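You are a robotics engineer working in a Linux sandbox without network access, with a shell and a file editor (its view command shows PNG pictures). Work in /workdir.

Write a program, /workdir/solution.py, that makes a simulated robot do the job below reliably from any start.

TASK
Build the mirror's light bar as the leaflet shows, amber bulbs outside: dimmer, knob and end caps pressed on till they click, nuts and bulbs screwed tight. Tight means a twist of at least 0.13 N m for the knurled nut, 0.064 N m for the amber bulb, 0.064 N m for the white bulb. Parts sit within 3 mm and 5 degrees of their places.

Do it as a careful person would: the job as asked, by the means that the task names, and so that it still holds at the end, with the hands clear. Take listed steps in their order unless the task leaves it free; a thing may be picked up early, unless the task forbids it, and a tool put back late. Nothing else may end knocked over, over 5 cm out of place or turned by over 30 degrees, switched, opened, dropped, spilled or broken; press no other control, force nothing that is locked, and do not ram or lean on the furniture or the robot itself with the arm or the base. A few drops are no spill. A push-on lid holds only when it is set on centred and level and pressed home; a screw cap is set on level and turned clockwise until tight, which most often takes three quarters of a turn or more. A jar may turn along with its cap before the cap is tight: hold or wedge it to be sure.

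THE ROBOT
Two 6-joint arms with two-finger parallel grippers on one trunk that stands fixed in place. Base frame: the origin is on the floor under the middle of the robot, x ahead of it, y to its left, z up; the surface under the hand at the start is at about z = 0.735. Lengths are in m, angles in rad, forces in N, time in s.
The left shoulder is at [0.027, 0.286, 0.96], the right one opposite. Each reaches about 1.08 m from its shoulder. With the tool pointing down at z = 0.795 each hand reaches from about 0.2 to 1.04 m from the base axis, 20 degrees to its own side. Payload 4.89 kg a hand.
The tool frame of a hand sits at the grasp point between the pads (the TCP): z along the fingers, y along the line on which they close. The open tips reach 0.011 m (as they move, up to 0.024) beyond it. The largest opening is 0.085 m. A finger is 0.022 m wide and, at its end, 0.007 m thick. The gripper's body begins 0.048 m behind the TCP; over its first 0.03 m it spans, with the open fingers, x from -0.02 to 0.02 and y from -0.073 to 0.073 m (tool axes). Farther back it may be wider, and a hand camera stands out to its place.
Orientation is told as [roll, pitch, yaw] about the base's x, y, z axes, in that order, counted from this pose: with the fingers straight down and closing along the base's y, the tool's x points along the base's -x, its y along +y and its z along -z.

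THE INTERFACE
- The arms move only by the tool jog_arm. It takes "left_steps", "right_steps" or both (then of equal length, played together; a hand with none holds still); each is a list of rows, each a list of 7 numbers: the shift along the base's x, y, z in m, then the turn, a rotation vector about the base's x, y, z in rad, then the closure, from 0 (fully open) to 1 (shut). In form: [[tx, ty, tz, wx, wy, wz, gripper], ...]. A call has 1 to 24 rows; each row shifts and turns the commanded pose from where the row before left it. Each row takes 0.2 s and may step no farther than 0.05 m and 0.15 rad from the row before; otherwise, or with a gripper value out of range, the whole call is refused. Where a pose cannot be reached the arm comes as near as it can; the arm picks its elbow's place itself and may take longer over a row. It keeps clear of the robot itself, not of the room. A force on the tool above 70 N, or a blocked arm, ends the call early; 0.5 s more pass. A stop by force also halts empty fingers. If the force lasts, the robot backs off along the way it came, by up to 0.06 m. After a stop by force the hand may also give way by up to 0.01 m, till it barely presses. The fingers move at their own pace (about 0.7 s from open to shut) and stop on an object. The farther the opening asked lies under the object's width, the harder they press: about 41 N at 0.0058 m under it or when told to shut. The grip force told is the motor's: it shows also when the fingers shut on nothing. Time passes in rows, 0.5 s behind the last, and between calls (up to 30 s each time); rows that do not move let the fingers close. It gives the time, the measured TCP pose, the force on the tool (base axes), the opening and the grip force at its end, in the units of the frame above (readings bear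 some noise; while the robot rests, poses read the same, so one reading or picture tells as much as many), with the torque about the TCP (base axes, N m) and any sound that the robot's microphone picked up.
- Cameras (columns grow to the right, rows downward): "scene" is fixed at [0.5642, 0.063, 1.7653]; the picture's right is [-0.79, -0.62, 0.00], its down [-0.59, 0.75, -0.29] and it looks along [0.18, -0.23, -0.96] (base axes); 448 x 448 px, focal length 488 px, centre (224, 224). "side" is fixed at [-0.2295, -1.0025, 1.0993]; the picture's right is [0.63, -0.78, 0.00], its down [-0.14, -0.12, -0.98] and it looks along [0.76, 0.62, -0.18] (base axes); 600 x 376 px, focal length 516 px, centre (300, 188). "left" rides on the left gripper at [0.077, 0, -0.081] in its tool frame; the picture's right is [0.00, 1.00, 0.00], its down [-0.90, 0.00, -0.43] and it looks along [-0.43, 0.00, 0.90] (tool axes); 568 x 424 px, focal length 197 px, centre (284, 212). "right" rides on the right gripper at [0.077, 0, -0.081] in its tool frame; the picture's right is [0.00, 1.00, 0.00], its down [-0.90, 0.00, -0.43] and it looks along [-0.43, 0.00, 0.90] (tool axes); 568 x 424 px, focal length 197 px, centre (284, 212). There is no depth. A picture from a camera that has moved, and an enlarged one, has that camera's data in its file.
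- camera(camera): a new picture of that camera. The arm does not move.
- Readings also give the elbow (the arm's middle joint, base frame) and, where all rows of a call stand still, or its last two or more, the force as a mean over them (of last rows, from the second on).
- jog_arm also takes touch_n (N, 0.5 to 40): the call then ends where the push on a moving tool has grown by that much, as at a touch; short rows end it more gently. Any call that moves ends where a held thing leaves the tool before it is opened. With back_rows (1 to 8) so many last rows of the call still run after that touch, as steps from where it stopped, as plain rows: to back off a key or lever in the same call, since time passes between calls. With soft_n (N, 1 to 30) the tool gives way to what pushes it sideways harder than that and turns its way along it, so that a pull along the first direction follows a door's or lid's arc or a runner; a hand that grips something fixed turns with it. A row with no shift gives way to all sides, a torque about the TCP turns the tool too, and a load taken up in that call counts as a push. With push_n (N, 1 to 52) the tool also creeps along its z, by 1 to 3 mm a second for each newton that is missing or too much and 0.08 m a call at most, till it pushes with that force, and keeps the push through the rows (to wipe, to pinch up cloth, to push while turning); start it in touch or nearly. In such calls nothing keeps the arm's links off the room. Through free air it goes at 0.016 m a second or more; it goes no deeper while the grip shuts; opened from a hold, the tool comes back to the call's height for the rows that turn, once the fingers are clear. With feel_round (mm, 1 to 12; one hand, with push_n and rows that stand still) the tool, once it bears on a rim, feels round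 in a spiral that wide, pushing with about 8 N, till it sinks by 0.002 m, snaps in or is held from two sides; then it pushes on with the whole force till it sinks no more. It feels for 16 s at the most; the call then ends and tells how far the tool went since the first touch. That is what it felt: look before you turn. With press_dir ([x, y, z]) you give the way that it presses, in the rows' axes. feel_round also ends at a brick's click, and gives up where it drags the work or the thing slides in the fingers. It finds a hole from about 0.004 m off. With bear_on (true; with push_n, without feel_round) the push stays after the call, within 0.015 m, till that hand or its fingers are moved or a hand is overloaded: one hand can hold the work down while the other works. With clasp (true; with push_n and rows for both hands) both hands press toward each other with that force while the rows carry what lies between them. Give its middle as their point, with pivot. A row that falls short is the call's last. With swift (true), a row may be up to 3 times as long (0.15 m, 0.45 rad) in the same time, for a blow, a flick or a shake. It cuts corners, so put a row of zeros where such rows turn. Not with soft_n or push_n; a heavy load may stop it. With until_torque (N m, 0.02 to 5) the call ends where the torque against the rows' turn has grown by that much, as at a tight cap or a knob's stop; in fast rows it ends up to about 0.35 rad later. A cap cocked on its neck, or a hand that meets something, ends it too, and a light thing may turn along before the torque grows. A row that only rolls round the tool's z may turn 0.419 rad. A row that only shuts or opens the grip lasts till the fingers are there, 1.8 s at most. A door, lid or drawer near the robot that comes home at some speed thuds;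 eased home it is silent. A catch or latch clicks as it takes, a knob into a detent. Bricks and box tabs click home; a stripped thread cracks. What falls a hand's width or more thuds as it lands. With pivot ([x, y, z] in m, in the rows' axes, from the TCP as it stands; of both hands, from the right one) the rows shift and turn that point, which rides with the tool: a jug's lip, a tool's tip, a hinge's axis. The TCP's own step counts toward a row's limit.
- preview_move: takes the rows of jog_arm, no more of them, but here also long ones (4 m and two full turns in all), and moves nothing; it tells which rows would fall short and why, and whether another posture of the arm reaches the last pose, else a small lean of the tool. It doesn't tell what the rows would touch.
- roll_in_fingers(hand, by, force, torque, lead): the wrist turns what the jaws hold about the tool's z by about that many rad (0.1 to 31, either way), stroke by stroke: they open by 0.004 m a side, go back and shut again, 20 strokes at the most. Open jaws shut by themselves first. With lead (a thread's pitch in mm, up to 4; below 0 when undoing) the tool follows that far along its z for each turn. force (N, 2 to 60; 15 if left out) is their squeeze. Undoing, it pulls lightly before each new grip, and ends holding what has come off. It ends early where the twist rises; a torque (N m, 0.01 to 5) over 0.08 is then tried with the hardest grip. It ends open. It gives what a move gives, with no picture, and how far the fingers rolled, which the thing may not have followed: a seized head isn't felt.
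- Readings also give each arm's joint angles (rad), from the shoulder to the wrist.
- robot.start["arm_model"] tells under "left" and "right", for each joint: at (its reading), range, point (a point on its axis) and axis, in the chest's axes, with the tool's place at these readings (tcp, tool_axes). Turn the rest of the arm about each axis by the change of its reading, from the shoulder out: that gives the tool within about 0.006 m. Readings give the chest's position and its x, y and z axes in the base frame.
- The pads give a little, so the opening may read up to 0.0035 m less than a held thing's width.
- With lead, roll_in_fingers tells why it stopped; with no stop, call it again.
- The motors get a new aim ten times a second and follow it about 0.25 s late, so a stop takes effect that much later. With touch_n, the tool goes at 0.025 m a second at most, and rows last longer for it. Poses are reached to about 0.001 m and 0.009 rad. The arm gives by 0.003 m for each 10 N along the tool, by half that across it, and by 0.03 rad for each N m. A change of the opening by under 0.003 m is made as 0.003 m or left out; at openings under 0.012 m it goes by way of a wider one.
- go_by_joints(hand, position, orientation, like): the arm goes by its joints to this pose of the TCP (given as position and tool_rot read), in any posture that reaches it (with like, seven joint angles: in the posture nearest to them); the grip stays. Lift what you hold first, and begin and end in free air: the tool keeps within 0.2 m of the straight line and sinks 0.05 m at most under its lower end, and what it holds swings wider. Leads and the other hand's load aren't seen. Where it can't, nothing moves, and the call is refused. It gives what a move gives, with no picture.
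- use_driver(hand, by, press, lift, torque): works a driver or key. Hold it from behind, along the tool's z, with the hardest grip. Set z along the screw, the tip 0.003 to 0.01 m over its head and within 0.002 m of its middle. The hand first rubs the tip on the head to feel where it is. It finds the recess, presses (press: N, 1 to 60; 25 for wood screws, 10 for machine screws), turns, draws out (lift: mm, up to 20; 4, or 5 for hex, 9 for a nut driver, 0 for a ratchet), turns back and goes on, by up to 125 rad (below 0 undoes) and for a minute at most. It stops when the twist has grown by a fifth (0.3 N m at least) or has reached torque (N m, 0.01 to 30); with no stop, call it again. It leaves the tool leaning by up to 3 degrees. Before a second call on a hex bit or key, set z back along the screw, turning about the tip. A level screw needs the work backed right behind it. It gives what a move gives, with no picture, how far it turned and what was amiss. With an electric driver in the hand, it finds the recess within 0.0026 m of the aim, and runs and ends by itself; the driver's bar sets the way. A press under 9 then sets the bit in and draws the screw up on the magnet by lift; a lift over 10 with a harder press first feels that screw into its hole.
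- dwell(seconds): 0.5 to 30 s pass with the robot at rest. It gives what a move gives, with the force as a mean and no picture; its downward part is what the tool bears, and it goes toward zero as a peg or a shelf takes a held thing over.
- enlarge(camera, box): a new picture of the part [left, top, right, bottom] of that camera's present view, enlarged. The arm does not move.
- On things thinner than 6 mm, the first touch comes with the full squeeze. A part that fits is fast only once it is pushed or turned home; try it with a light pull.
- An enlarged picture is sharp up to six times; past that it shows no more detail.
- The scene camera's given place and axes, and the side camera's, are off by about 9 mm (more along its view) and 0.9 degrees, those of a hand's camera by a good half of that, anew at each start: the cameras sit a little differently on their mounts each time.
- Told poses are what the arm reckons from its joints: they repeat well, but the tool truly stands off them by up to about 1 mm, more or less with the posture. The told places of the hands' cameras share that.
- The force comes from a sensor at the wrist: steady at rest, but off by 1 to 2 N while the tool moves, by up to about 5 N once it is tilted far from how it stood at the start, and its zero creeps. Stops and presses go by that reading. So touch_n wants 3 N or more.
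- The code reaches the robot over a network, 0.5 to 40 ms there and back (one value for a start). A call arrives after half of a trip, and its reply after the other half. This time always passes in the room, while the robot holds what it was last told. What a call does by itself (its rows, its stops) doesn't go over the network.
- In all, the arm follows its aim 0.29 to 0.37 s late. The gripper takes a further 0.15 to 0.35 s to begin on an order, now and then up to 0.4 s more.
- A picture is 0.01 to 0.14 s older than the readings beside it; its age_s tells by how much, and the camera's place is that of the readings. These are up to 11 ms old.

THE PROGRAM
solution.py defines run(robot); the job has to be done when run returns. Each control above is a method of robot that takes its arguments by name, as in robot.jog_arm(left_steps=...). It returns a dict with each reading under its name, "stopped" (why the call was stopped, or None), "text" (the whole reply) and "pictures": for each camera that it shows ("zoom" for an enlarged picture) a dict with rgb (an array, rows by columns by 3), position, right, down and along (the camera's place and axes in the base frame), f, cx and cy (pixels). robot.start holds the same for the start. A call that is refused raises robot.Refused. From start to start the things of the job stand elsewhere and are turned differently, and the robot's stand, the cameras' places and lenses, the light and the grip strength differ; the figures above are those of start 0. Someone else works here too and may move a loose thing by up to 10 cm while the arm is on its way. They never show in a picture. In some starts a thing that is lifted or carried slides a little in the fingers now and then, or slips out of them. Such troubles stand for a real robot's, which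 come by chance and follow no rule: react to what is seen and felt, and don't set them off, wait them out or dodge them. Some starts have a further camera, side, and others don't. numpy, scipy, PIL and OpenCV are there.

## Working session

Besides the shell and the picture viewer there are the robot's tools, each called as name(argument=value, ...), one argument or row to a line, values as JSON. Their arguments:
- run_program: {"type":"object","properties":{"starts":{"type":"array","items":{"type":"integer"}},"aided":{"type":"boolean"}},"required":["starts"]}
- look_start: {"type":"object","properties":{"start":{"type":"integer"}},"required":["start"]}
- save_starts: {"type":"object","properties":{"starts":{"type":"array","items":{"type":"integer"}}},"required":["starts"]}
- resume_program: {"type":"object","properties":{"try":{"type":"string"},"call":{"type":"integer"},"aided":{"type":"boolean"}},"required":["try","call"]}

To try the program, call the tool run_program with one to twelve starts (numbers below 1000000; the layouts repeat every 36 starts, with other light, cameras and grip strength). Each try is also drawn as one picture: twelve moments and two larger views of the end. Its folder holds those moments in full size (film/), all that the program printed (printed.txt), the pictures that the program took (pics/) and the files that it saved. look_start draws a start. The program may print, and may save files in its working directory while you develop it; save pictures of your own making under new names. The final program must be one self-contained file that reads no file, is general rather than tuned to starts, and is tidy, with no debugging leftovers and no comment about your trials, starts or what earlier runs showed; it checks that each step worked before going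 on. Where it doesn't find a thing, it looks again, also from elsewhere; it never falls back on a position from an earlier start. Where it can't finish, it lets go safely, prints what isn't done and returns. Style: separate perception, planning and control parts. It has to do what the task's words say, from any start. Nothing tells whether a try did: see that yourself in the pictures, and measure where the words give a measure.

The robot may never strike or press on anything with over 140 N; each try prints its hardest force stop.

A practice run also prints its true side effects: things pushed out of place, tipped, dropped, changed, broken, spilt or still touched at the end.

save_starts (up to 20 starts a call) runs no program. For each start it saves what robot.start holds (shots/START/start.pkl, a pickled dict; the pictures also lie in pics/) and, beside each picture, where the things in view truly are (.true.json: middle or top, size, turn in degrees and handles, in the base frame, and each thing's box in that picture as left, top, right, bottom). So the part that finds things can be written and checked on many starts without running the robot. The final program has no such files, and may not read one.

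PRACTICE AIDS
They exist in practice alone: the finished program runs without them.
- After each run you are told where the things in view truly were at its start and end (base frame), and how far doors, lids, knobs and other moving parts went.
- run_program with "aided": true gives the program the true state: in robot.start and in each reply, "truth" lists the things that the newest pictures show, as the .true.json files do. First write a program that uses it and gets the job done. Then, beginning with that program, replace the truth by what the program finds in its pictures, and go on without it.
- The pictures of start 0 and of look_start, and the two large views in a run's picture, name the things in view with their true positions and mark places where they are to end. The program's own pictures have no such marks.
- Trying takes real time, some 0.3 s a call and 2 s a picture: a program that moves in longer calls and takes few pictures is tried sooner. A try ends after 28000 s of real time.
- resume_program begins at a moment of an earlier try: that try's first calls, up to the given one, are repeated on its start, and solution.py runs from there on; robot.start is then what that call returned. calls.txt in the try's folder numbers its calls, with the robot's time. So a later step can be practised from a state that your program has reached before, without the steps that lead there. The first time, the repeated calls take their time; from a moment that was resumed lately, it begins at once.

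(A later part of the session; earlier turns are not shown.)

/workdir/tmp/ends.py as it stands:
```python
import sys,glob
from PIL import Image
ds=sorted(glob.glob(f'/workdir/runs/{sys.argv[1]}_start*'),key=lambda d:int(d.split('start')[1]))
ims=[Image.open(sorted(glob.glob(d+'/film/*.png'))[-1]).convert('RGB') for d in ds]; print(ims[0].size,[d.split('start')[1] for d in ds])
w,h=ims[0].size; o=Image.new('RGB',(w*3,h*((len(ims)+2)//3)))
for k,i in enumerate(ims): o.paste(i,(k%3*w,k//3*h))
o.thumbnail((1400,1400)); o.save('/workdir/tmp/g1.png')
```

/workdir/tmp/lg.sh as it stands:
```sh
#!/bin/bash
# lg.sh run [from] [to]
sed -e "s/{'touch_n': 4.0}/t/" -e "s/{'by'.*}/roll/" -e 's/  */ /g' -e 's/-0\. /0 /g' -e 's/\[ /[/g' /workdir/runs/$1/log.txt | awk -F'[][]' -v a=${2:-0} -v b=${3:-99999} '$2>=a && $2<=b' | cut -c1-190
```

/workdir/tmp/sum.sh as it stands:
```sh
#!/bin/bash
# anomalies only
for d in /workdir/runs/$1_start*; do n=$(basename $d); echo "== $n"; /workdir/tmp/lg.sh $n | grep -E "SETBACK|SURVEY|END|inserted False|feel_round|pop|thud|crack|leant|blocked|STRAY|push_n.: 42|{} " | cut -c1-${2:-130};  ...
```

```bash
cd /workdir && cat src/22_find.py src/24_parts.py src/26_calibrate.py
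```

```text
class Grid:
    """A patch of the bench in square cells, rows along x and columns along y."""

    def __init__(self, low, high, cell=0.002):
        self.low, self.cell = np.array(low[:2], float), cell
        xs, ys = (np.arange(a, b, cell) for a, b in zip(low[:2], high[:2]))
        self.xy = np.stack(np.meshgrid(xs, ys, indexing="ij"), -1)
        self.shape = self.xy.shape[:2]

    def index(self, points):
        cells = np.round((np.asarray(points)[..., :2] - self.low) / self.cell).astype(int)
        return tuple(np.clip(cells[..., k], 0, self.shape[k] - 1) for k in (0, 1))

    def pixels(self, view, z):
        camera = view.camera
        across = (self.xy[:, :1, :1] - camera[0, 3]) * camera[0, :3] + (z - camera[2, 3]) * camera[2, :3]
        along = (self.xy[:1, :, 1:] - camera[1, 3]) * camera[1, :3]
        return view.pixels(across.astype(np.float32) + along.astype(np.float32)).astype(np.float32)

    def footprint(self, points):
        mask = np.zeros(self.shape, np.uint8)
        hull = cv2.convexHull(((points[:, 1::-1] - self.low[::-1]) / self.cell).astype(np.float32))
        cv2.fillConvexPoly(mask, np.round(hull * 16).astype(np.int32), 1, shift=4)
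        return mask > 0

    def kernel(self, test, reach):
        """An averaging filter over the cells, at (x, y) in mm from its middle, that pass the test."""
        span = np.arange(-int(reach * MM / self.cell) - 1, int(reach * MM / self.cell) + 2) * self.cell / MM
        mask = test(*np.meshgrid(span, span, indexing="ij")).astype(np.float32)
        return mask / mask.sum()

    def annulus(self, inner, outer):
        return self.kernel(lambda x, y: (np.hypot(x, y) >= inner) & (np.hypot(x, y) <= outer), outer)

    def peaks(self, score, least, apart, count):
        """Cells where a score has its highest local tops."""
        size = 2 * int(apart / self.cell) + 1
        cells = np.argwhere((score >= cv2.dilate(score, np.ones((size, size)))) & (score > least))
        return [tuple(c) for c in sorted(cells, key=lambda c: -score[tuple(c)])[:count]]


BENCH = Grid((0.36, -0.9), (1.26, 0.6))
WITHIN_REACH = np.linalg.norm(BENCH.xy, axis=-1) < 1.3


def correlate(image, kernel):
    return cv2.filter2D(image, -1, kernel, borderType=cv2.BORDER_REPLICATE)


def flat(xy, yaw=0.0, height=0.0):
    return pose((xy[0], xy[1], TABLE + height), turn(UP * yaw))


# For the long parts: the places and the height of their holes, and the radii of a hole's core and of its rim.
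HOLE_ROWS = {"rail": (SOCKETS, SOCKET_TOP - 1, 5, (9.5, 12)),
             "cover": (SOCKETS, COVER_HEIGHT - 1, 11, (17, 23)),
             "rack": (RACK_HOLES, RACK_TOP, 5, (10, 16))}


def hole_contrast(view, kind, grid):
    """How much each cell looks like one of a long part's dark holes."""
    _, height, core, rim = HOLE_ROWS[kind]
    pixels = grid.pixels(view, TABLE + height * MM)
    ink = -np.log(view.sample(view.smooth.min(2), pixels) + 40)
    seen = view.sample(np.ones_like(view.clear), pixels, nearest=True)
    ring = correlate(ink, grid.annulus(*rim))
    uneven = np.sqrt(np.maximum(correlate(ink * ink, grid.annulus(*rim)) - ring ** 2, 0))
    return (correlate(ink, grid.annulus(0, core)) - ring - 0.7 * uneven) * cv2.erode(seen, np.ones((11, 11)))


def hole_rows(view, kind):
    """Guesses (contrast, pose) at a long part, from a row of dark holes in one picture; two of them may be hidden."""
    places = np.array(HOLE_ROWS[kind][0]) * MM
    score = hole_contrast(view, kind, BENCH)
    loose = np.clip(cv2.dilate(score, np.ones((3, 3))), 0, 0.8)
    guesses = []
    for a, b in itertools.combinations([BENCH.xy[spot] for spot in BENCH.peaks(score, 0.3, 0.012, 30)], 2):
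        for first, last in itertools.combinations(places, 2):
            along = (b - a) / (last - first)
            if abs(np.linalg.norm(along) - 1) < 0.06:
                holes = a + (places - first)[:, None] * along
                place = flat(holes.mean(0), heading(along * np.sign(along[1])))
                guesses.append((loose[BENCH.index(holes)].sum(), place))
    return guesses


def fit_on_bench(views, shape, guess, reaches, sigmas=(0.01, 0.01, 0.0003, 1e-5, 1e-5, 0.1), others=()):
    """Refine a pose among other solids, in turns about the base's axes. Gives the pose and the fit."""
    def placed(x):
        return pose(guess[:3, 3] + x[:3], turn(x[3:]) @ guess[:3, :3])

    points, back = apply(guess, shape.points), inverse(guess)
    fit = fit_edges([Sighting(view, shape, lambda x, to_camera=inverse(view.camera): to_camera @ placed(x),
                              [solid.moved(back) for solid in view.around(points, others)])
                     for view in views], sigmas, np.array(reaches) * MM)
    return placed(fit.x), fit


def long_part_guesses(views, kind):
    """Pairs of a pose and the view that suggests it, the likeliest first."""
    guesses = sorted(((*guess, view) for view in views for guess in hole_rows(view, kind)), key=lambda g: -g[0])
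    return [guess[1:] for guess in guesses]


def find_rail(views, shape):
    """The rail's rough pose, or None. Each picture is taken by itself, so the cameras need no calibration."""
    for guess, view in long_part_guesses(views, "rail")[:60]:
        place, fit = fit_on_bench([view], shape, guess, (6, 3, 2, 1.5), (0.01, 0.01, 0.005, 0.01, 0.01, 0.05))
        if fit.support > 0.7 and fit.count > 100:
            return flat(place[:2, 3], heading(place[:, 0]))
    return None


@dataclass(eq=False)
class Thing:
    kind: str
    pose: np.ndarray
    merit: float = 1.0  # how well the pictures agree with it
    evidence: float = 0.0  # how strongly they speak against its being the other way up

    @property
    def shape(self):
        return SHAPES[self.kind]

    @property
    def middle(self):
        return apply(self.pose, self.shape.middle)

    @property
    def points(self):
        return apply(self.pose, self.shape.points)

    @property
    def samples(self):
        """A few points all around it."""
        return self.points[::max(len(self.points) // 30, 1)]

    @property
    def upright(self):
        return self.pose[2, 2] > 0.9

    @property
    def propped(self):
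        """Whether it rests on something else than the bare bench alone."""
        rests = [resting(self.kind, roll)[2, 2] for roll, _, _ in RESTS.get(self.kind, [(0, 0, 0)])]
        return self.points[:, 2].min() > TABLE + 0.004 or np.abs(np.abs(rests) - abs(self.pose[2, 2])).min() > 0.1

    def solids(self, tone=None):
        return self.shape.at(self.pose, tone)

    def overlaps(self, other):
        """Whether one of the two has its middle, or much of its main piece, within the other's main piece."""
        def inside(a, b):
            points = apply(inverse(b.pose) @ a.pose, (a.shape.solids[0].points + a.shape.middle) / 2)
            planes = b.shape.solids[0].planes
            return np.mean(np.all(points @ planes[:, :3].T + planes[:, 3] < 0, 1)) > 0.15
        return inside(self, other) or inside(other, self)


def solids_of(things):
    return [solid for thing in things for solid in thing.solids()]


def lattice(xs, ys, zs):
    return np.array(list(itertools.product(xs, ys, zs))) * MM


def bulb_marks(tint):
    return [(tint, lathe([(14, 4), (8, 12)], count=10), 1), ("white", lathe([(5, -20), (4, -32)], count=6), 0.6)]


# Points within each kind of part, with the tint that pictures show there and its weight; below 0: they don't show it.
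MARKS = {
    "cover": [("bare", lattice(np.linspace(-180, 180, 19), (-20, 20), (20,)), -1)],
    "rack": [("wood", lattice(np.linspace(-144, 144, 19), (-14, 14), (22,)), 1)],
    "dimmer": [("green", lattice((-17, -8, 0, 8, 17), (-9, 0, 9), (4, 9, 14)), 1)],
    "cap": [("black", lattice((-24, -12, 0, 12, 24), (-4, 4), (5, 14, 23)), 1)],
    "nut": [("brass", lathe([(5, 4), (5, 10)], count=8), 1)],
    "knob": [("black", lathe([(8, 4), (8, 12)], count=8), 1)],
    "sleeve": [("black", lathe([(14.5, 7), (14.5, 15)], count=12), 1)],
    "rosette": [("brass", circle(18.8, 6, count=20), 1), ("brass", circle(4, 5, count=6), -0.7)],
    "amber bulb": bulb_marks("amber"),
    "white bulb": bulb_marks("white"),
}


def resting(kind, roll):
    """A part's pose on the bench, with its middle over the origin, when it is rolled about its own x axis."""
    axes, shape = turn(EX * roll), SHAPES[kind]
    return pose(np.r_[-(axes @ shape.middle)[:2], -(shape.points @ axes.T)[:, 2].min()], axes)


# How each kind may rest on the bench: the roll, the number of headings to try over a full turn, and how likely it is.
RESTS = {
    "dimmer": [(90 * DEG, 24, 1.0), (0, 24, 0.95)],
    "cap": [(90 * DEG, 24, 1.0), (0, 24, 1.0)],
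    "nut": [(0, 1, 1.0), (90 * DEG, 12, 0.85)],
    "knob": [(0, 1, 1.0), (90 * DEG, 12, 0.85)],
    "sleeve": [(0, 1, 1.0), (90 * DEG, 24, 0.9)],
    "rosette": [(0, 1, 1.0), (180 * DEG, 1, 0.95)],
    "amber bulb": [(90 * DEG - BULB_LEAN, 24, 1.0)],
    "white bulb": [(90 * DEG - BULB_LEAN, 24, 1.0)],
}


def tint_map(masks, tint, height):
    """Where all of some views show a tint in their masked pixels, on a level plane over the bench."""
    lack, count = np.zeros((2, *BENCH.shape), np.float32)
    for view, mask in masks.items():
        pixels = BENCH.pixels(view, TABLE + height)
        seen = view.sample(mask, pixels, nearest=True)
        lack += (1 - view.tint(tint, pixels)) ** 2 * seen
        count += seen
    return (1 - np.sqrt(lack / np.maximum(count, 1))) * (count > 0)


def cap_pairs(views):
    """Guesses at the rail's pose from two black patches as far apart as its end caps."""
    black = tint_map({view: view.clear for view in views}, "black", COVER_TOP * MM)
    patches = correlate(black, BENCH.annulus(0, 29)) - correlate(black, BENCH.annulus(32, 38))
    spots = [BENCH.xy[cell] for cell in BENCH.peaks(patches * WITHIN_REACH, 0.15, 0.02, 30)]
    return [flat((a + b) / 2, heading((b - a) * np.sign(b[1] - a[1]))) for a, b in itertools.combinations(spots, 2)
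            if abs(np.linalg.norm(b - a) - np.ptp(CAP_PLACES) * MM) < 0.02]


def stencil(points):
    """A filter that takes the mean over some places around a cell."""
    cells = np.round(points[:, :2] / BENCH.cell).astype(int)
    reach = np.abs(cells).max()
    kernel = np.zeros((2 * reach + 1,) * 2, np.float32)
    np.add.at(kernel, tuple((cells + reach).T), 1 / len(cells))
    return kernel


def guess_parts(masks, kind):
    """Guesses at parts of a kind: where their tints fill their footprint, but not its surroundings."""
    guesses = []
    for roll, headings, likely in RESTS[kind]:
        rest = resting(kind, roll)
        height = apply(rest, SHAPES[kind].middle)[2]
        maps = {tint: tint_map(masks, tint, height) for tint in {mark[0] for mark in MARKS[kind]}}
        rim, outward = silhouette(apply(rest, SHAPES[kind].solids[0].points), lambda points: points[:, :2], 0.004)
        marks = [(tint, apply(rest, points), weight) for tint, points, weight in MARKS[kind]]
        marks.append((marks[0][0], rim + 0.007 * np.c_[outward, 0 * rim[:, 0]], -sum(max(m[2], 0) for m in marks)))
        best, yaws = np.zeros((2, *BENCH.shape), np.float32)
        for yaw in np.arange(headings) * 2 * np.pi / headings:
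            score = sum(weight * correlate(maps[tint], stencil(points @ turn(UP * yaw).T))
                        for tint, points, weight in marks)
            yaws[score > best] = yaw
            best = np.maximum(best, score)
        for cell in BENCH.peaks(best * WITHIN_REACH, 0.15, 0.012, 40):
            for reverse in (0, np.pi) if kind == "dimmer" and roll else (0,):
                guesses.append(Thing(kind, flat(BENCH.xy[cell], yaws[cell] + reverse) @ rest, likely))
    return guesses


def settle(views, guess, turns, shifts):
    """For each turn of a guess about its middle, the shift where its outline has the most contrast; the best first."""
    about, views, scored = pose(guess.middle), best_views(views, guess, 4), []
    for axes in turns:
        place, score = about @ pose(axes=axes) @ inverse(about) @ guess.pose, np.zeros(len(shifts))
        for view in views:
            points, normals, tones = visible_outline(view, guess.shape, inverse(view.camera) @ place, [])
            if len(points):
                pixels = view.project(apply(place, points)[:, None] + shifts)
                step = normals[:, None] * max(0.002 * view.scale(guess.middle), 2)
                score += np.clip(view.ink(pixels - step, tones) - view.ink(pixels + step, tones), 0, 0.3).mean(0)
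        scored.append((score.max(), shifted(place, shifts[score.argmax()])))
    return [Thing(guess.kind, place) for _, place in sorted(scored, key=lambda pair: -pair[0])]


def settle_on_bench(views, guess):
    yaws = (0,) if guess.upright and guess.kind not in ("cap", "dimmer") else np.arange(-3, 4) * 14 * DEG
    shifts = lattice(range(-12, 13, 2), range(-12, 13, 2), (0,))
    return settle(views, guess, [turn(UP * yaw) for yaw in yaws], shifts)[0]


def purity(views, thing, others):
    """How well the pictures show a part's tints where it stands (0 to 1); None where no picture shows the place."""
    shares = []
    for view in views:
        hiding, eye = view.around(thing.points, others), view.camera[:3, 3]
        share, facing = 1.0, unit(eye - thing.middle) @ thing.pose[:3, 2]
        second_hidden = abs(facing) < 0.5 if thing.kind == "rosette" else thing.upright  # its hole, or a bulb's neck
        for tint, points, weight in MARKS[thing.kind][:1 if second_hidden else 2]:
            points = apply(thing.pose, points)
            seen = view.shows(points)
            for solid in hiding:
                seen &= solid.entry(eye, points, 0.001) > 0.97
            if seen.mean() < 0.5:
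                break
            alike = (tint, "glare") if tint == "brass" and weight > 0 else (tint,)  # brass may mirror a lamp
            found = np.max([view.tint(name, view.project(points[seen])) for name in alike], 0).mean()
            share *= 1 - abs(weight) * (1 - found if weight > 0 else found)
        else:
            shares.append(share)
    return float(np.median(shares)) if shares else None


def best_views(views, thing, count):
    """The nearest views that show all or most of a part."""
    shown = {view: view.shows(thing.points[::5]).mean() for view in views}
    return sorted((view for view in views if shown[view] > 0.65),
                  key=lambda view: -view.scale(thing.middle) * shown[view] ** 4)[:count]


# How far a part may be from a guess (shifts, then turns) when it rests on the bench, and when something props it up.
ON_BENCH = (0.005, 0.005, 0.0003, 1e-5, 1e-5, 0.2)
PROPPED = (0.005, 0.005, 0.003, 0.15, 0.15, 0.3)


def refit_part(views, guess, others, sigmas=ON_BENCH):
    """A part fitted to the pictures from a guess; its merit tells how well edges and tints agree with it."""
    views = best_views(views, guess, 6)
    if not views:
        return replace(guess, merit=0.0)
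    place, fit = fit_on_bench(views, guess.shape, guess.pose, (4, 3, 2, 1.5), sigmas, others)
    pure = purity(views, Thing(guess.kind, place), others) or 0
    return replace(guess, pose=place, merit=fit.support * np.sqrt(pure) * (1 - 0.25 / len(views) ** 2))


def refit_around(views, guess, others, sigmas=ON_BENCH):
    """Like refit_part; but a weak fit may have caught on a wrong edge, so it is also tried from each side."""
    best = refit_part(views, guess, others, sigmas)
    for distance in (3, 7):
        if 0.2 < best.merit < 0.65:
            shifts = circle(distance, 0, count=4) @ turn(UP * heading(best.pose[:, 0])).T
            tries = [refit_part(views, replace(best, pose=shifted(best.pose, shift)), others, sigmas)
                     for shift in shifts]
            best = max([best] + tries, key=lambda thing: thing.merit + 0.05 * (thing is best))
    return best


# Black parts that only their holes tell top from bottom: the holes' places, and the half spans of the faces, in mm.
HOLED_FACES = {"cap": ((-17, 17), (25, 5)), "knob": ((0,), (7, 7))}


def hole_evidence(view, thing, others):
    """Above 0 if the picture shows holes in a part's bottom face, below 0 if it shows that face plain."""
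    places, (long, short) = HOLED_FACES[thing.kind]
    face = apply(thing.pose, lattice(range(-long, long + 1, 2), range(-short, short + 1, 2), (0,)))
    eye = view.camera[:3, 3]
    facing = unit(eye - face.mean(0)) @ -thing.pose[:3, 2]
    hidden = any((solid.entry(eye, face, 0.001) < 0.99).any() for solid in view.around(face, others))
    if facing < 0.25 or hidden or not view.shows(face).all():
        return 0.0
    light, shifts = view.smooth.mean(2), lattice(range(-3, 4), range(-3, 4), (0,))[:, None]

    def ring(radius, x):
        return view.sample(light, view.project(apply(thing.pose, circle(radius, 0, x, count=16) + shifts)))

    ratios = [ring(1.5, x).mean(1) / np.maximum(np.percentile(ring(6, x), 30, axis=1), 1) for x in places]
    return (1 - 2 * ramp(np.mean(ratios, 0).min(), 0.65, 0.95)) * ramp(facing * view.scale(thing.middle), 200, 700)


def dome_evidence(view, thing):
    """Above 0 if the picture shows a rosette's top face domed, below 0 if it shows that face evenly shaded and flat."""
    facing = unit(view.camera[:3, 3] - thing.middle) @ thing.pose[:3, 2]
    if facing < 0.6 or not view.shows(thing.samples).all():
        return 0.0
    light = np.log(view.smooth[..., :2].mean(2) + 10)
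    rings = [view.sample(light, view.project(apply(thing.pose, circle(r, 9, count=24)))) for r in (17, 18.8, 20.6)]
    shading = np.percentile(np.ptp(rings, axis=0), 65)
    return (2 * ramp(shading, 0.05, 0.15) - 1) * ramp(facing * view.scale(thing.middle), 500, 1000)


def right_way_up(views, thing, others):
    """A part, turned over if all pictures so far speak for that."""
    over = replace(thing, pose=thing.pose @ pose(2 * thing.shape.middle, turn(EX * np.pi)))
    evidence = thing.evidence
    if thing.kind in HOLED_FACES:
        evidence += sum(hole_evidence(view, thing, others) - hole_evidence(view, over, others) for view in views)
    elif thing.kind == "rosette":
        evidence += sum(dome_evidence(view, thing) - dome_evidence(view, over) for view in views)
    return replace(over, evidence=-evidence) if evidence < -0.1 else replace(thing, evidence=evidence)


def refit_nearby(view, thing, others):
    """A known part in a new picture. If it fits poorly where it was, it may have been nudged or have rolled."""
    if thing.kind == "cover":
        place, fit = fit_on_bench([view], thing.shape, thing.pose, (5, 3, 2, 1.2), others=others)
        return Thing(thing.kind, place, (fit.support - 0.1) * (fit.count > 40))
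    best = refit_around([view], thing, others)
    if best.merit < 0.5 and best_views([view], thing, 1):
        moved = refit_around([view], replace(thing, pose=settle_on_bench([view], thing).pose), others)
        best = moved if moved.merit > max(best.merit + 0.12, 0.4) else best
    return right_way_up([view], best, others)


def find_long_part(views, kind, others):
    """The cover or the rack among other solids, or None."""
    guesses, fitted = [], []
    for guess, view in long_part_guesses(views, kind):
        if len(guesses) < 10 and all(gap(guess, other) > 0.02 for other in guesses):
            if (purity([view], Thing(kind, guess), others) or 0) > 0.5:
                guesses.append(guess)
    for guess in guesses:
        place, fit = fit_on_bench(views, SHAPES[kind], guess, (6, 3, 2, 1.5), others=others)
        if fit.support > 0.35:
            fitted.append(Thing(kind, place, fit.support * (purity(views, Thing(kind, place), others) or 0) ** 2))
    return max(fitted, key=lambda thing: thing.merit, default=None)


def at_work_place(thing, known):
    """Whether a thing lies near enough to the rail to belong to this job, and not to the benches next door."""
    return all(abs(thing.middle[1] - rail.middle[1]) < 0.55 for rail in known if rail.kind == "rail")


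def find_parts(views, wanted, known):
    """The best matches to the wanted parts (a list of kinds) that stand apart from the known things."""
    others = solids_of(known)
    masks = {view: view.beside(others) for view in views}
    guesses = [guess for kind in set(wanted) for guess in guess_parts(masks, kind)]
    guesses += [Thing(kind, rack.pose @ pose((x * MM, 0, RACK_TOP * MM + 0.04)))
                for rack in known if rack.kind == "rack" for x in RACK_HOLES for kind in set(wanted) if "bulb" in kind]
    fitted = []
    for guess in (guess for guess in guesses if at_work_place(guess, known) and not any(map(guess.overlaps, known))):
        if (purity(best_views(views, guess, 6), guess, others) or 0) > 0.2:
            settled = settle_on_bench(views, guess)
            for sigmas, likely in [(ON_BENCH, 1.0)] + [(PROPPED, 0.85)] * ("bulb" in guess.kind):
                fitted.append(refit_around(views, settled, others, sigmas))
                fitted[-1].merit *= likely * guess.merit
    found, wanted = [], list(wanted)
    for thing in sorted(fitted, key=lambda thing: -thing.merit):
        if thing.merit > 0.4 and thing.kind in wanted and not any(map(thing.overlaps, found + known)):
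            found.append(right_way_up(views, thing, others))
            wanted.remove(thing.kind)
    return found


def blobs(views, kind, screens):
    """Points over the bench where, beside some solids, all pictures show a patch of a part's tint and size."""
    masks, heights = {view: view.beside(screens) for view in views}, np.arange(8, 100, 6) * MM
    radius = np.ptp(SHAPES[kind].solids[0].points, axis=0).max() / 2 / MM
    patch, around = BENCH.annulus(0, radius), BENCH.annulus(radius + 4, radius + 10)
    maps = (tint_map(masks, MARKS[kind][0][0], height) for height in heights)
    scores = np.dstack([correlate(tints, patch) - correlate(tints, around) for tints in maps])
    cells = BENCH.peaks(scores.max(2) * WITHIN_REACH, 0.12, 0.02, 6)
    return [np.r_[BENCH.xy[cell], TABLE + heights[scores[cell].argmax()]] for cell in cells]


def find_stray(views, kind, known):
    """A part that has come to rest in any pose, on the bench or on the known things; or None."""
    alike = [thing for thing in known if thing.kind in MARKS and MARKS[thing.kind][0][0] == MARKS[kind][0][0]]
    others = solids_of(known)
    turns, shifts = Rotation.random(300, random_state=0).as_matrix(), lattice(*[range(-9, 10, 3)] * 3)
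    fitted = []
    for point in blobs(views, kind, others) + blobs(views, kind, solids_of(alike)):
        guesses = settle(views, Thing(kind, pose(point - SHAPES[kind].middle)), turns, shifts)[:5]
        best = max((refit_part(views, guess, others, PROPPED) for guess in guesses), key=lambda thing: thing.merit)
        fitted.append(refit_around(views, best, others, PROPPED))
    fitted = [thing for thing in fitted
              if thing.merit > 0.45 and at_work_place(thing, known) and not any(map(thing.overlaps, alike))]
    return right_way_up(views, max(fitted, key=lambda thing: thing.merit), others) if fitted else None


def fit_held(view, kind, held):
    """A held part's pose in the tool's frame, and its fit. It may slide along the pads, most of all downward."""
    shape, down, wobble = SHAPES[kind], -view.tool[2, :3], (0.01, 0.03, 0.01)
    pivot = pose(apply(held, shape.middle), turn(EY * np.arctan2(down[0], down[2])))
    if "bulb" in kind:  # it swivels on its globe, and in the hand's shade its white may look dark
        pivot[:3, 3], wobble = held[:3, 3], (0.05, 0.04, 0.05)
        shape = Shape([solid.moved(pose(), YELLOW if solid.tone == YELLOW else DARK_OR_PALE) for solid in shape.solids])
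    fingers = [Solid(points).moved(inverse(held)) for points in gripper_pieces(view.opening)[:6]]
    to_camera = inverse(view.mounts[view.hand])

    def placed(x):
        return pivot @ nudge(x) @ inverse(pivot) @ held

    fit = fit_edges([Sighting(view, shape, lambda x: to_camera @ placed(x), fingers, in_hand=True)],
                    (0.0008, 0.0005, 0.004, *wobble), np.array([3, 2, 1.2, 1]) * MM)
    return placed(fit.x), fit


def find_held(view, kind, held):
    """Like fit_held; but a bulb that fits poorly is also sought swivelled in any way that leaves its neck in sight."""
    first = fit_held(view, kind, held)
    if "bulb" not in kind or first[1].support > 0.7:
        return first
    swivels = [turn(turn(UP * yaw) @ EX * angle * DEG) for angle in (12, 24, 36, 50) for yaw in YAWS[::3]]
    others = [fit_held(view, kind, held @ pose(axes=axes)) for axes in swivels]
    sight = unit((held - view.mounts[view.hand])[:3, 3])
    return max([first] + [pair for pair in others if abs(pair[0][:3, 2] @ sight) < 0.75],
               key=lambda pair: pair[1].support * pair[1].count * (1.4 if pair is first else 1))


def find_on_axis(views, kind, place, top, others):
    """A part that stands at a place, or up to `top` above it; its merit is the share of its outline that shows."""
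    fitted = []
    for height in np.arange(0, top + 0.002, 0.004):
        found, fit = fit_on_bench(views, SHAPES[kind], shifted(place, height * UP), (2.5, 1.5, 1.2),
                                  (0.001, 0.001, 0.001, 0.02, 0.02, 0.01), others)
        fitted.append(Thing(kind, found, fit.support * (fit.count > 15) - 3 * height))
    return max(fitted, key=lambda thing: thing.merit)


def socket_sightings(view, rail):
    """Pairs of a socket's mouth on the rail and the pixel where a dark hole shows near its expected place."""
    for x in SOCKETS:
        mouth = np.array([x, 0, SOCKET_TOP - 1]) * MM
        near = Grid(apply(rail, mouth) - 0.036, apply(rail, mouth) + 0.036, 0.001)
        for spot in near.peaks(hole_contrast(view, "rail", near), 0.2, 0.1, 1):
            yield mouth, view.project(np.r_[near.xy[spot], TABLE + mouth[2]])


def aim_camera(views, rail):
    """Correct one camera's mount roughly, so that the sockets' mouths agree among its views. Gives the rail's pose."""
    mounts, hand = views[0].mounts, views[0].hand
    sigmas = np.array([0.006] * 3 + [0.01] * 3 + [0.01, 0.01, 0.0002, 0.02])
    mouths = [(view, *pair) for view in views for pair in socket_sightings(view, rail)]

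    def misses(x):
        mount, place = mounts[hand] @ nudge(x * sigmas), slid(rail, (x * sigmas)[6:])
        return np.concatenate([x] + [(view.pixels(apply(inverse(view.tool @ mount) @ place, mouth)) - pixel) / 2
                                     for view, mouth, pixel in mouths])

    x = least_squares(misses, np.zeros(len(sigmas)), loss="soft_l1").x * sigmas
    mounts[hand] = mounts[hand] @ nudge(x)
    return slid(rail, x[6:])


def calibrate(views, things, reaches):
    """Fit the cameras' mounts and the poses of some long parts to the edges in all views. Gives the fit's support."""
    mounts = views[0].mounts

    def mount(x, hand):
        return mounts[hand] @ nudge(x[6 * HANDS.index(hand):])

    def place(x, k):
        return slid(things[k].pose, x[12 + 4 * k:])

    sightings = [Sighting(view, thing.shape, lambda x, v=view, k=k: inverse(v.tool @ mount(x, v.hand)) @ place(x, k),
                          things[0].shape.at(inverse(thing.pose) @ things[0].pose) if k else ())
                 for view in views for k, thing in enumerate(things)]
    fit = fit_edges(sightings, ([0.005] * 3 + [0.01] * 3) * 2 + [0.01, 0.01, 0.0002, 0.02] * len(things),
                    np.array(reaches) * MM)
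    mounts.update({hand: mount(fit.x, hand) for hand in {view.hand for view in views}})
    for k, thing in enumerate(things):
        thing.pose = place(fit.x, k)
    return fit.support
```

run_program(
  starts=[83,84,85,86,90,91],
)

```text
start 83: the program ran to its end; ended at 1709 s after 518 calls; force stops 0; side effects: none; picture: runs/045_start83/film.png
truly, at the start (base frame, m): lamp rail middle [0.71, -0.285, 0.77], turned -89.0 degrees; steel cover middle [0.845, -0.254, 0.748], turned -90.0 degrees; brass rosette middle [0.625, -0.107, 0.74], turned 91.0 degrees; lamp sleeve middle [0.562, -0.319, 0.746], turned 38.0 degrees; brass rosette middle [0.543, -0.085, 0.74], turned -15.0 degrees; lamp sleeve middle [0.686, -0.536, 0.746], turned 99.0 degrees; brass rosette middle [0.557, -0.248, 0.74], turned 1.0 degrees; lamp sleeve middle [0.535, -0.652, 0.746], turned -177.0 degrees; brass rosette middle [0.608, -0.55, 0.74], turned 160.0 degrees; lamp sleeve middle [0.621, -0.415, 0.746], turned 55.0 degrees; dimmer module middle [0.629, -0.203, 0.75], turned -36.0 degrees; knurled nut middle [0.543, -0.555, 0.743], turned 23.0 degrees; end cap middle [0.832, -0.022, 0.749], turned -72.0 degrees; knurled nut middle [0.561, -0.397, 0.743], turned 41.0 degrees; end cap middle [0.799, -0.507, 0.743], turned 12.0 degrees; dimmer knob middle [0.984, -0.538, 0.743], turned 125.0 degrees
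truly, at the end (base frame, m): lamp rail middle [0.711, -0.284, 0.77], turned -90.0 degrees; steel cover middle [0.711, -0.283, 0.763], turned -90.0 degrees; brass rosette middle [0.71, -0.236, 0.781], turned -17.0 degrees; lamp sleeve middle [0.711, -0.141, 0.797], turned -23.0 degrees; brass rosette middle [0.71, -0.141, 0.781], turned -86.0 degrees; lamp sleeve middle [0.71, -0.331, 0.797], turned 127.0 degrees; brass rosette middle [0.711, -0.331, 0.781], turned -1.0 degrees; lamp sleeve middle [0.711, -0.425, 0.797], turned 61.0 degrees; brass rosette middle [0.711, -0.426, 0.781], turned 64.0 degrees; lamp sleeve middle [0.71, -0.236, 0.797], turned 73.0 degrees; dimmer module middle [0.711, -0.284, 0.77], turned 90.0 degrees; knurled nut middle [0.711, -0.379, 0.784], turned 69.0 degrees; end cap middle [0.711, -0.086, 0.764], turned 90.0 degrees; knurled nut middle [0.711, -0.189, 0.784], turned 26.0 degrees; end cap middle [0.711, -0.481, 0.764], turned 90.0 degrees; dimmer knob middle [0.711, -0.284, 0.787], turned -133.0 degrees
The light bar is built.

start 84: the program ran to its end; ended at 1922 s after 587 calls; force stops 0; side effects: none; picture: runs/045_start84/film.png
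truly, at the start (base frame, m): lamp rail middle [0.705, -0.11, 0.77], turned -90.0 degrees; steel cover middle [0.796, -0.13, 0.748], turned -94.0 degrees; brass rosette middle [0.529, 0.058, 0.74], turned 21.0 degrees; lamp sleeve middle [0.807, -0.36, 0.746], turned 57.0 degrees; brass rosette middle [0.605, 0.044, 0.74], turned -109.0 degrees; lamp sleeve middle [0.902, -0.236, 0.746], turned 84.0 degrees; brass rosette middle [0.556, -0.046, 0.74], turned -111.0 degrees; lamp sleeve middle [0.599, -0.371, 0.746], turned 130.0 degrees; brass rosette middle [0.617, -0.251, 0.74], turned 73.0 degrees; lamp sleeve middle [0.978, -0.427, 0.746], turned -42.0 degrees; dimmer module middle [0.714, -0.413, 0.75], turned -78.0 degrees; knurled nut middle [0.558, -0.449, 0.743], turned 112.0 degrees; end cap middle [0.902, -0.054, 0.743], turned -4.0 degrees; knurled nut middle [0.615, -0.459, 0.743], turned 139.0 degrees; end cap middle [0.523, -0.265, 0.743], turned -10.0 degrees; dimmer knob middle [0.741, -0.354, 0.743], turned 124.0 degrees
truly, at the end (base frame, m): lamp rail middle [0.705, -0.114, 0.77], turned -90.0 degrees; steel cover middle [0.706, -0.114, 0.763], turned -90.0 degrees; brass rosette middle [0.705, 0.029, 0.781], turned 165.0 degrees; lamp sleeve middle [0.705, -0.066, 0.797], turned -168.0 degrees; brass rosette middle [0.705, -0.066, 0.781], turned -9.0 degrees; lamp sleeve middle [0.705, 0.029, 0.797], turned -166.0 degrees; brass rosette middle [0.705, -0.162, 0.781], turned 114.0 degrees; lamp sleeve middle [0.706, -0.161, 0.797], turned -124.0 degrees; brass rosette middle [0.705, -0.256, 0.781], turned -51.0 degrees; lamp sleeve middle [0.706, -0.257, 0.797], turned -46.0 degrees; dimmer module middle [0.706, -0.114, 0.77], turned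 90.0 degrees; knurled nut middle [0.705, -0.209, 0.784], turned 113.0 degrees; end cap middle [0.705, 0.083, 0.764], turned -90.0 degrees; knurled nut middle [0.705, -0.019, 0.784], turned 85.0 degrees; end cap middle [0.705, -0.312, 0.764], turned 90.0 degrees; dimmer knob middle [0.706, -0.114, 0.787], turned -143.0 degrees
Setback: the rosette is not between the fingers.
The light bar is built.

start 85: the program ran to its end; ended at 1768 s after 544 calls; force stops 0; side effects: none; picture: runs/045_start85/film.png
truly, at the start (base frame, m): lamp rail middle [0.806, -0.228, 0.77], turned -83.0 degrees; steel cover middle [0.911, -0.23, 0.748], turned -90.0 degrees; brass rosette middle [0.693, 0.0, 0.74], turned -108.0 degrees; lamp sleeve middle [0.988, -0.512, 0.746], turned 22.0 degrees; brass rosette middle [0.63, -0.105, 0.74], turned -93.0 degrees; lamp sleeve middle [0.636, -0.494, 0.746], turned 170.0 degrees; brass rosette middle [0.65, -0.211, 0.74], turned 159.0 degrees; lamp sleeve middle [0.634, -0.359, 0.746], turned -63.0 degrees; brass rosette middle [0.702, -0.303, 0.74], turned 85.0 degrees; lamp sleeve middle [0.892, -0.493, 0.746], turned 61.0 degrees; dimmer module middle [0.612, -0.432, 0.75], turned 10.0 degrees; knurled nut middle [0.711, -0.242, 0.743], turned -71.0 degrees; end cap middle [0.98, -0.108, 0.743], turned 176.0 degrees; knurled nut middle [0.715, -0.459, 0.743], turned -132.0 degrees; end cap middle [0.978, -0.378, 0.743], turned -178.0 degrees; dimmer knob middle [0.661, -0.56, 0.743], turned 20.0 degrees
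truly, at the end (base frame, m): lamp rail middle [0.809, -0.23, 0.77], turned -84.0 degrees; steel cover middle [0.81, -0.23, 0.763], turned -84.0 degrees; brass rosette middle [0.794, -0.088, 0.781], turned -117.0 degrees; lamp sleeve middle [0.825, -0.371, 0.797], turned -62.0 degrees; brass rosette middle [0.804, -0.182, 0.781], turned 154.0 degrees; lamp sleeve middle [0.814, -0.277, 0.797], turned 163.0 degrees; brass rosette middle [0.814, -0.277, 0.781], turned 46.0 degrees; lamp sleeve middle [0.793, -0.088, 0.797], turned -13.0 degrees; brass rosette middle [0.825, -0.371, 0.781], turned -26.0 degrees; lamp sleeve middle [0.804, -0.182, 0.797], turned 158.0 degrees; dimmer module middle [0.81, -0.23, 0.77], turned -84.0 degrees; knurled nut middle [0.799, -0.136, 0.784], turned -128.0 degrees; end cap middle [0.832, -0.426, 0.764], turned 96.0 degrees; knurled nut middle [0.82, -0.324, 0.784], turned -138.0 degrees; end cap middle [0.787, -0.034, 0.764], turned 96.0 degrees; dimmer knob middle [0.81, -0.23, 0.787], turned 39.0 degrees
The light bar is built.

start 86: the program ran to its end; ended at 2116 s after 652 calls; force stops 0; side effects: none; picture: runs/045_start86/film.png
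truly, at the start (base frame, m): lamp rail middle [0.709, -0.053, 0.77], turned -89.0 degrees; steel cover middle [0.797, -0.083, 0.748], turned -89.0 degrees; brass rosette middle [0.546, 0.135, 0.74], turned -104.0 degrees; lamp sleeve middle [0.621, -0.242, 0.746], turned -158.0 degrees; brass rosette middle [0.539, -0.049, 0.74], turned -32.0 degrees; lamp sleeve middle [0.615, -0.006, 0.746], turned -78.0 degrees; brass rosette middle [0.622, 0.104, 0.74], turned 113.0 degrees; lamp sleeve middle [0.634, -0.129, 0.746], turned 118.0 degrees; brass rosette middle [0.561, -0.149, 0.74], turned -179.0 degrees; lamp sleeve middle [0.73, -0.353, 0.746], turned 48.0 degrees; dimmer module middle [0.643, -0.335, 0.75], turned 116.0 degrees; knurled nut middle [0.861, -0.041, 0.743], turned -65.0 degrees; end cap middle [0.715, 0.31, 0.743], turned -59.0 degrees; knurled nut middle [0.566, -0.384, 0.743], turned -6.0 degrees; end cap middle [0.933, -0.285, 0.743], turned 125.0 degrees; dimmer knob middle [0.823, -0.403, 0.743], turned 7.0 degrees
truly, at the end (base frame, m): lamp rail middle [0.708, -0.056, 0.77], turned -89.0 degrees; steel cover middle [0.708, -0.057, 0.763], turned -89.0 degrees; brass rosette middle [0.707, 0.087, 0.781], turned -136.0 degrees; lamp sleeve middle [0.708, -0.104, 0.797], turned -160.0 degrees; brass rosette middle [0.709, -0.103, 0.781], turned -60.0 degrees; lamp sleeve middle [0.707, 0.086, 0.797], turned -91.0 degrees; brass rosette middle [0.707, -0.008, 0.781], turned 114.0 degrees; lamp sleeve middle [0.708, -0.008, 0.797], turned 74.0 degrees; brass rosette middle [0.71, -0.198, 0.781], turned 135.0 degrees; lamp sleeve middle [0.709, -0.198, 0.797], turned 140.0 degrees; dimmer module middle [0.709, -0.056, 0.77], turned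 90.0 degrees; knurled nut middle [0.708, 0.039, 0.784], turned 50.0 degrees; end cap middle [0.707, 0.142, 0.764], turned -90.0 degrees; knurled nut middle [0.709, -0.151, 0.784], turned 97.0 degrees; end cap middle [0.71, -0.253, 0.764], turned 90.0 degrees; dimmer knob middle [0.709, -0.056, 0.787], turned 18.0 degrees
Setback: the cap is not where it was.
The light bar is built.

start 90: the program ran to its end; ended at 1739 s after 523 calls; force stops 0; side effects: none; picture: runs/045_start90/film.png
truly, at the start (base frame, m): lamp rail middle [0.808, -0.101, 0.77], turned -95.0 degrees; steel cover middle [0.916, -0.154, 0.748], turned -90.0 degrees; brass rosette middle [0.708, 0.015, 0.74], turned 76.0 degrees; lamp sleeve middle [0.67, -0.354, 0.746], turned -74.0 degrees; brass rosette middle [0.655, -0.206, 0.74], turned -11.0 degrees; lamp sleeve middle [0.721, -0.233, 0.746], turned 19.0 degrees; brass rosette middle [0.718, -0.095, 0.74], turned 177.0 degrees; lamp sleeve middle [1.103, -0.446, 0.746], turned -100.0 degrees; brass rosette middle [0.631, -0.128, 0.74], turned -84.0 degrees; lamp sleeve middle [1.002, -0.364, 0.746], turned 95.0 degrees; dimmer module middle [0.789, -0.358, 0.75], turned 166.0 degrees; knurled nut middle [0.629, -0.271, 0.743], turned -108.0 degrees; end cap middle [0.946, 0.088, 0.743], turned -128.0 degrees; knurled nut middle [0.834, -0.422, 0.743], turned 40.0 degrees; end cap middle [0.7, -0.456, 0.743], turned 72.0 degrees; dimmer knob middle [0.724, -0.287, 0.743], turned -105.0 degrees
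truly, at the end (base frame, m): lamp rail middle [0.811, -0.1, 0.77], turned -94.0 degrees; steel cover middle [0.812, -0.099, 0.763], turned -94.0 degrees; brass rosette middle [0.821, 0.043, 0.781], turned -170.0 degrees; lamp sleeve middle [0.815, -0.052, 0.797], turned 12.0 degrees; brass rosette middle [0.8, -0.242, 0.781], turned 48.0 degrees; lamp sleeve middle [0.822, 0.043, 0.797], turned -1.0 degrees; brass rosette middle [0.814, -0.052, 0.781], turned -141.0 degrees; lamp sleeve middle [0.801, -0.242, 0.797], turned -104.0 degrees; brass rosette middle [0.807, -0.147, 0.781], turned -162.0 degrees; lamp sleeve middle [0.808, -0.146, 0.797], turned 89.0 degrees; dimmer module middle [0.812, -0.1, 0.77], turned 86.0 degrees; knurled nut middle [0.818, -0.005, 0.784], turned -106.0 degrees; end cap middle [0.826, 0.097, 0.764], turned 86.0 degrees; knurled nut middle [0.804, -0.195, 0.784], turned 110.0 degrees; end cap middle [0.797, -0.297, 0.764], turned -94.0 degrees; dimmer knob middle [0.812, -0.1, 0.787], turned -16.0 degrees
The light bar is built.

start 91: the program ran to its end; ended at 1866 s after 566 calls; force stops 0; side effects: none; picture: runs/045_start91/film.png
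truly, at the start (base frame, m): lamp rail middle [0.71, -0.125, 0.77], turned -86.0 degrees; steel cover middle [0.855, -0.132, 0.748], turned -87.0 degrees; brass rosette middle [0.606, 0.253, 0.74], turned 161.0 degrees; lamp sleeve middle [0.538, -0.489, 0.746], turned 146.0 degrees; brass rosette middle [0.526, -0.201, 0.74], turned -14.0 degrees; lamp sleeve middle [0.711, -0.371, 0.746], turned 16.0 degrees; brass rosette middle [0.517, 0.06, 0.74], turned 95.0 degrees; lamp sleeve middle [0.817, -0.394, 0.746], turned 102.0 degrees; brass rosette middle [0.601, -0.304, 0.74], turned -93.0 degrees; lamp sleeve middle [0.894, -0.367, 0.746], turned -178.0 degrees; dimmer module middle [0.563, -0.367, 0.75], turned 7.0 degrees; knurled nut middle [0.613, -0.241, 0.743], turned 175.0 degrees; end cap middle [0.85, 0.088, 0.749], turned -79.0 degrees; knurled nut middle [0.623, -0.387, 0.743], turned -30.0 degrees; end cap middle [0.904, -0.425, 0.743], turned 127.0 degrees; dimmer knob middle [0.692, -0.448, 0.743], turned 77.0 degrees
truly, at the end (base frame, m): lamp rail middle [0.708, -0.129, 0.77], turned -86.0 degrees; steel cover middle [0.709, -0.129, 0.763], turned -87.0 degrees; brass rosette middle [0.699, 0.014, 0.781], turned 47.0 degrees; lamp sleeve middle [0.718, -0.271, 0.797], turned 164.0 degrees; brass rosette middle [0.711, -0.176, 0.781], turned -55.0 degrees; lamp sleeve middle [0.705, -0.081, 0.797], turned -164.0 degrees; brass rosette middle [0.705, -0.081, 0.781], turned 38.0 degrees; lamp sleeve middle [0.711, -0.176, 0.797], turned -138.0 degrees; brass rosette middle [0.717, -0.271, 0.781], turned 163.0 degrees; lamp sleeve middle [0.699, 0.013, 0.797], turned -87.0 degrees; dimmer module middle [0.709, -0.129, 0.77], turned 93.0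 degrees; knurled nut middle [0.702, -0.034, 0.784], turned 146.0 degrees; end cap middle [0.696, 0.068, 0.764], turned -86.0 degrees; knurled nut middle [0.714, -0.224, 0.784], turned -26.0 degrees; end cap middle [0.721, -0.326, 0.764], turned -87.0 degrees; dimmer knob middle [0.709, -0.129, 0.787], turned 169.0 degrees
The light bar is built.
```

```bash
cd /workdir; tmp/sum.sh 045 110 | grep -v "^\[\(39\|40\|41\)\] SURVEY.* 19 19"; python3 tmp/ends.py 045
```

```text
== 045_start83
[518] END 1183s
== 045_start84
[308] r {} z 88.1 F [0.5 -0.9 -0.6] op 0.0369 the held thing left the tool stopped in row 7 (right hand)=the h
[308] SETBACK the rosette is not between the fingers
[349] SURVEY 753s [0.7045, -0.1124] 90.3 10 10 rac:0.76 sle:0.98 sle:0.98 sle:0.96 sle:0.93 whi:0.84 amb:0.76 
[587] END 1290s
== 045_start85
[544] END 1204s
== 045_start86
[243] SETBACK the cap is not where it was
[287] SURVEY 745s [0.7075, -0.0538] 90.7 14 14 rac:0.73 sle:0.99 kno:0.97 cap:0.97 sle:0.93 whi:0.88 sle:0.85 
[335] r {} z 40.2 F [-2.1 -0.3 5. ] op 0.0581 pop 
[361] r {'push_n': 11, 'feel_round': 3} z 72.0 F [-1.4 0.4 1.3] op 0.0234 it sank and bears again, or is held 
[652] END 1387s
== 045_start90
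[523] END 1196s
== 045_start91
[566] END 1249s
(640, 400) ['83', '84', '85', '86', '90', '91']
```

View /workdir/tmp/g1.png

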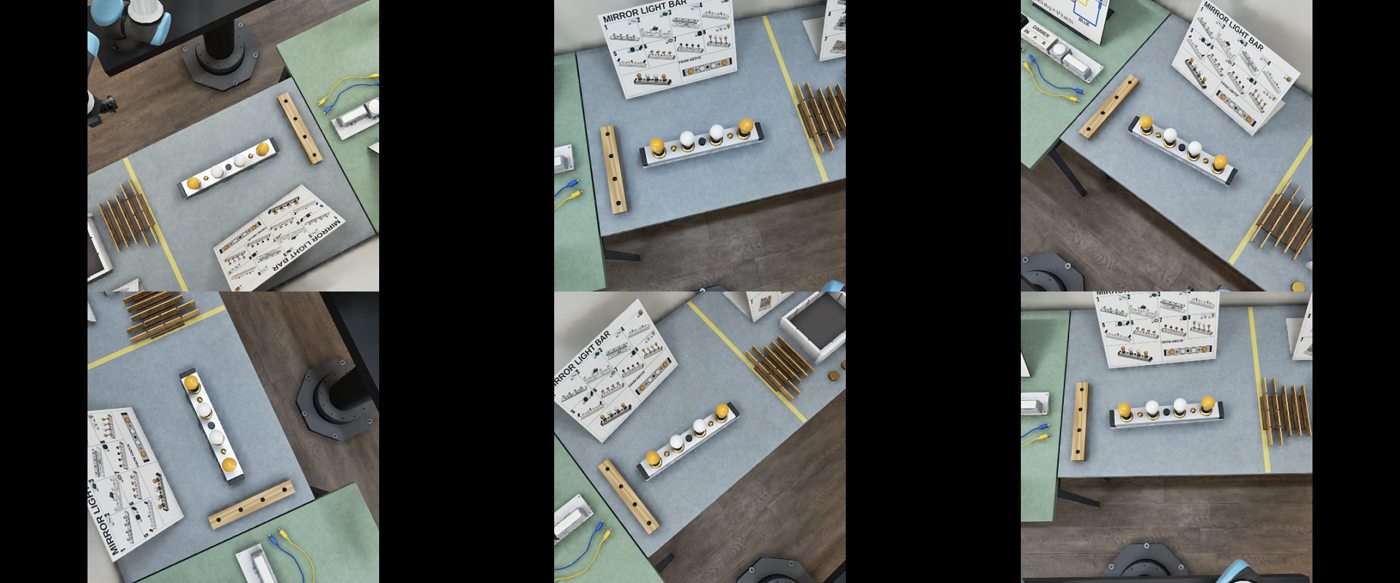

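```bash
cd /workdir && tmp/lg.sh 045_start86 330 370 | cut -c1-140; for r in 043 044 045; do for d in runs/${r}_start*; do echo -n "$(basename $d): snaps $(grep -c -E ' (snap|click)' $d/log.txt) pops $(grep -c ' pop' $d/log.txt) tight $(grep -c 'torque asked' $d/log.txt); "; done; echo; done
```

```text
[331] r t z 56.7 F [-1.1 0.5 -0.1] op 0.0581 
[331] feel err [0.2 -0.4 -0.4 -0.2 0.2 0.3]
[333] r t z 41.4 F [-0.5 0.1 1.3] op 0.0581 TOUCH stopped in row 5 (right hand)=the force on the tool changed by as much as was asked; the c
[333] feel err [-0.3 -0.2 4.3 -0.1 0.2 -0.3]
[333] inserted True [-0.4 -0.2 1.2 -0.1 0.2 -0.3]
[334] r {'push_n': 12} z 40.3 F [-3.9 -0.6 11.3] op 0.0581 snap 
[335] r {} z 40.2 F [-2.1 -0.3 5. ] op 0.0581 pop 
[336] eased z 40.2 [-1.4 0.1 3. ]
[337] r {'push_n': 26} z 40.1 F [-7.7 -1.2 24.8] op 0.0581 snap 
[340] eased z 40.3 [-1. 0.2 0.3]
[344] rail False [0.4 0.2 0. ] -0.34 sup 0.93 n 40 [2.36 0.35]
[344] seated? [-0.4 0.2 -0.4 0.2 0.5 -0.2] 0.63
[344] MOVE 810s knob right at [0.823, -0.403] tilt 0,0 cost 0.0 -> the knob at +0 mm
[347] part knob [0.6 0.3 -0.1 0 0. -0.3] merit 0.69 sup 0.92
[349] r t z 26.6 F [-1.1 0.5 0.2] op 0.0381 
[349] feel err [0.5 -0.3 -0.7 -0.4 0.4 -0.2]
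[349] grip err [0.5 -0.3 -0.7 -0.4 0.4 -0.2]
[350] opening -0.6 force 28.3
[353] held knob fit [-0.2 0.4 -0.1 0 -0.1 0 ] sup 0.96 n 44 spread [0.5 0.2 0.7 0.6 1.7 0.6]
[353] rail True [0.3 0.4 0.1] -0.13 sup 0.91 n 102 [0.14 0.14]
[355] held knob fit [-0.2 0.4 0. 0 -0.1 0. ] sup 0.98 n 45 spread [0.5 0.2 0.7 0.6 1.7 0.6]
[357] r t z 79.6 F [-1.5 -0.2 1. ] op 0.0234 TOUCH stopped in row 4 (right hand)=the force on the tool changed by as much as was asked; the 
[357] feel err [0. 0.3 11.9 0. -0.3 0. ]
[358] r {'push_n': 11} z 79.5 F [-4.3 -1.3 10.3] op 0.0234 
[360] eased z 79.5 [-1.8 -0.4 2.5]
[361] r {'push_n': 11, 'feel_round': 3} z 72.0 F [-1.4 0.4 1.3] op 0.0234 it sank and bears again, or is held from two sides the right tool 
[361] eased z 72.0 [-1.4 0.4 1.3]
[361] inserted True [0.6 0.4 1.3 -0.1 0 0. ]
[362] r {'push_n': 12} z 71.7 F [-4.7 -1.4 12.6] op 0.0234 
[364] eased z 71.9 [-1.9 0.2 2.6]
[365] r {'push_n': 26} z 67.8 F [-7.5 -2.7 24.2] op 0.0231 snap 
[368] eased z 67.8 [-1. 0.6 -0.2]
043_start103: snaps 4 pops 0 tight 6; 043_start125: snaps 4 pops 0 tight 6; 043_start36: snaps 4 pops 0 tight 6; 043_start37: snaps 4 pops 0 tight 6; 043_start38: snaps 4 pops 0 tight 6; 043_start39: snaps 4 pops 0 tight 6; 
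044_start40: snaps 4 pops 0 tight 6; 044_start41: snaps 4 pops 0 tight 6; 044_start42: snaps 4 pops 0 tight 6; 044_start43: snaps 4 pops 0 tight 6; 044_start45: snaps 5 pops 1 tight 6; 044_start46: snaps 4 pops 0 tight 6; 
045_start83: snaps 4 pops 0 tight 6; 045_start84: snaps 4 pops 0 tight 6; 045_start85: snaps 4 pops 0 tight 6; 045_start86: snaps 5 pops 1 tight 6; 045_start90: snaps 4 pops 0 tight 6; 045_start91: snaps 4 pops 0 tight 6; 
```

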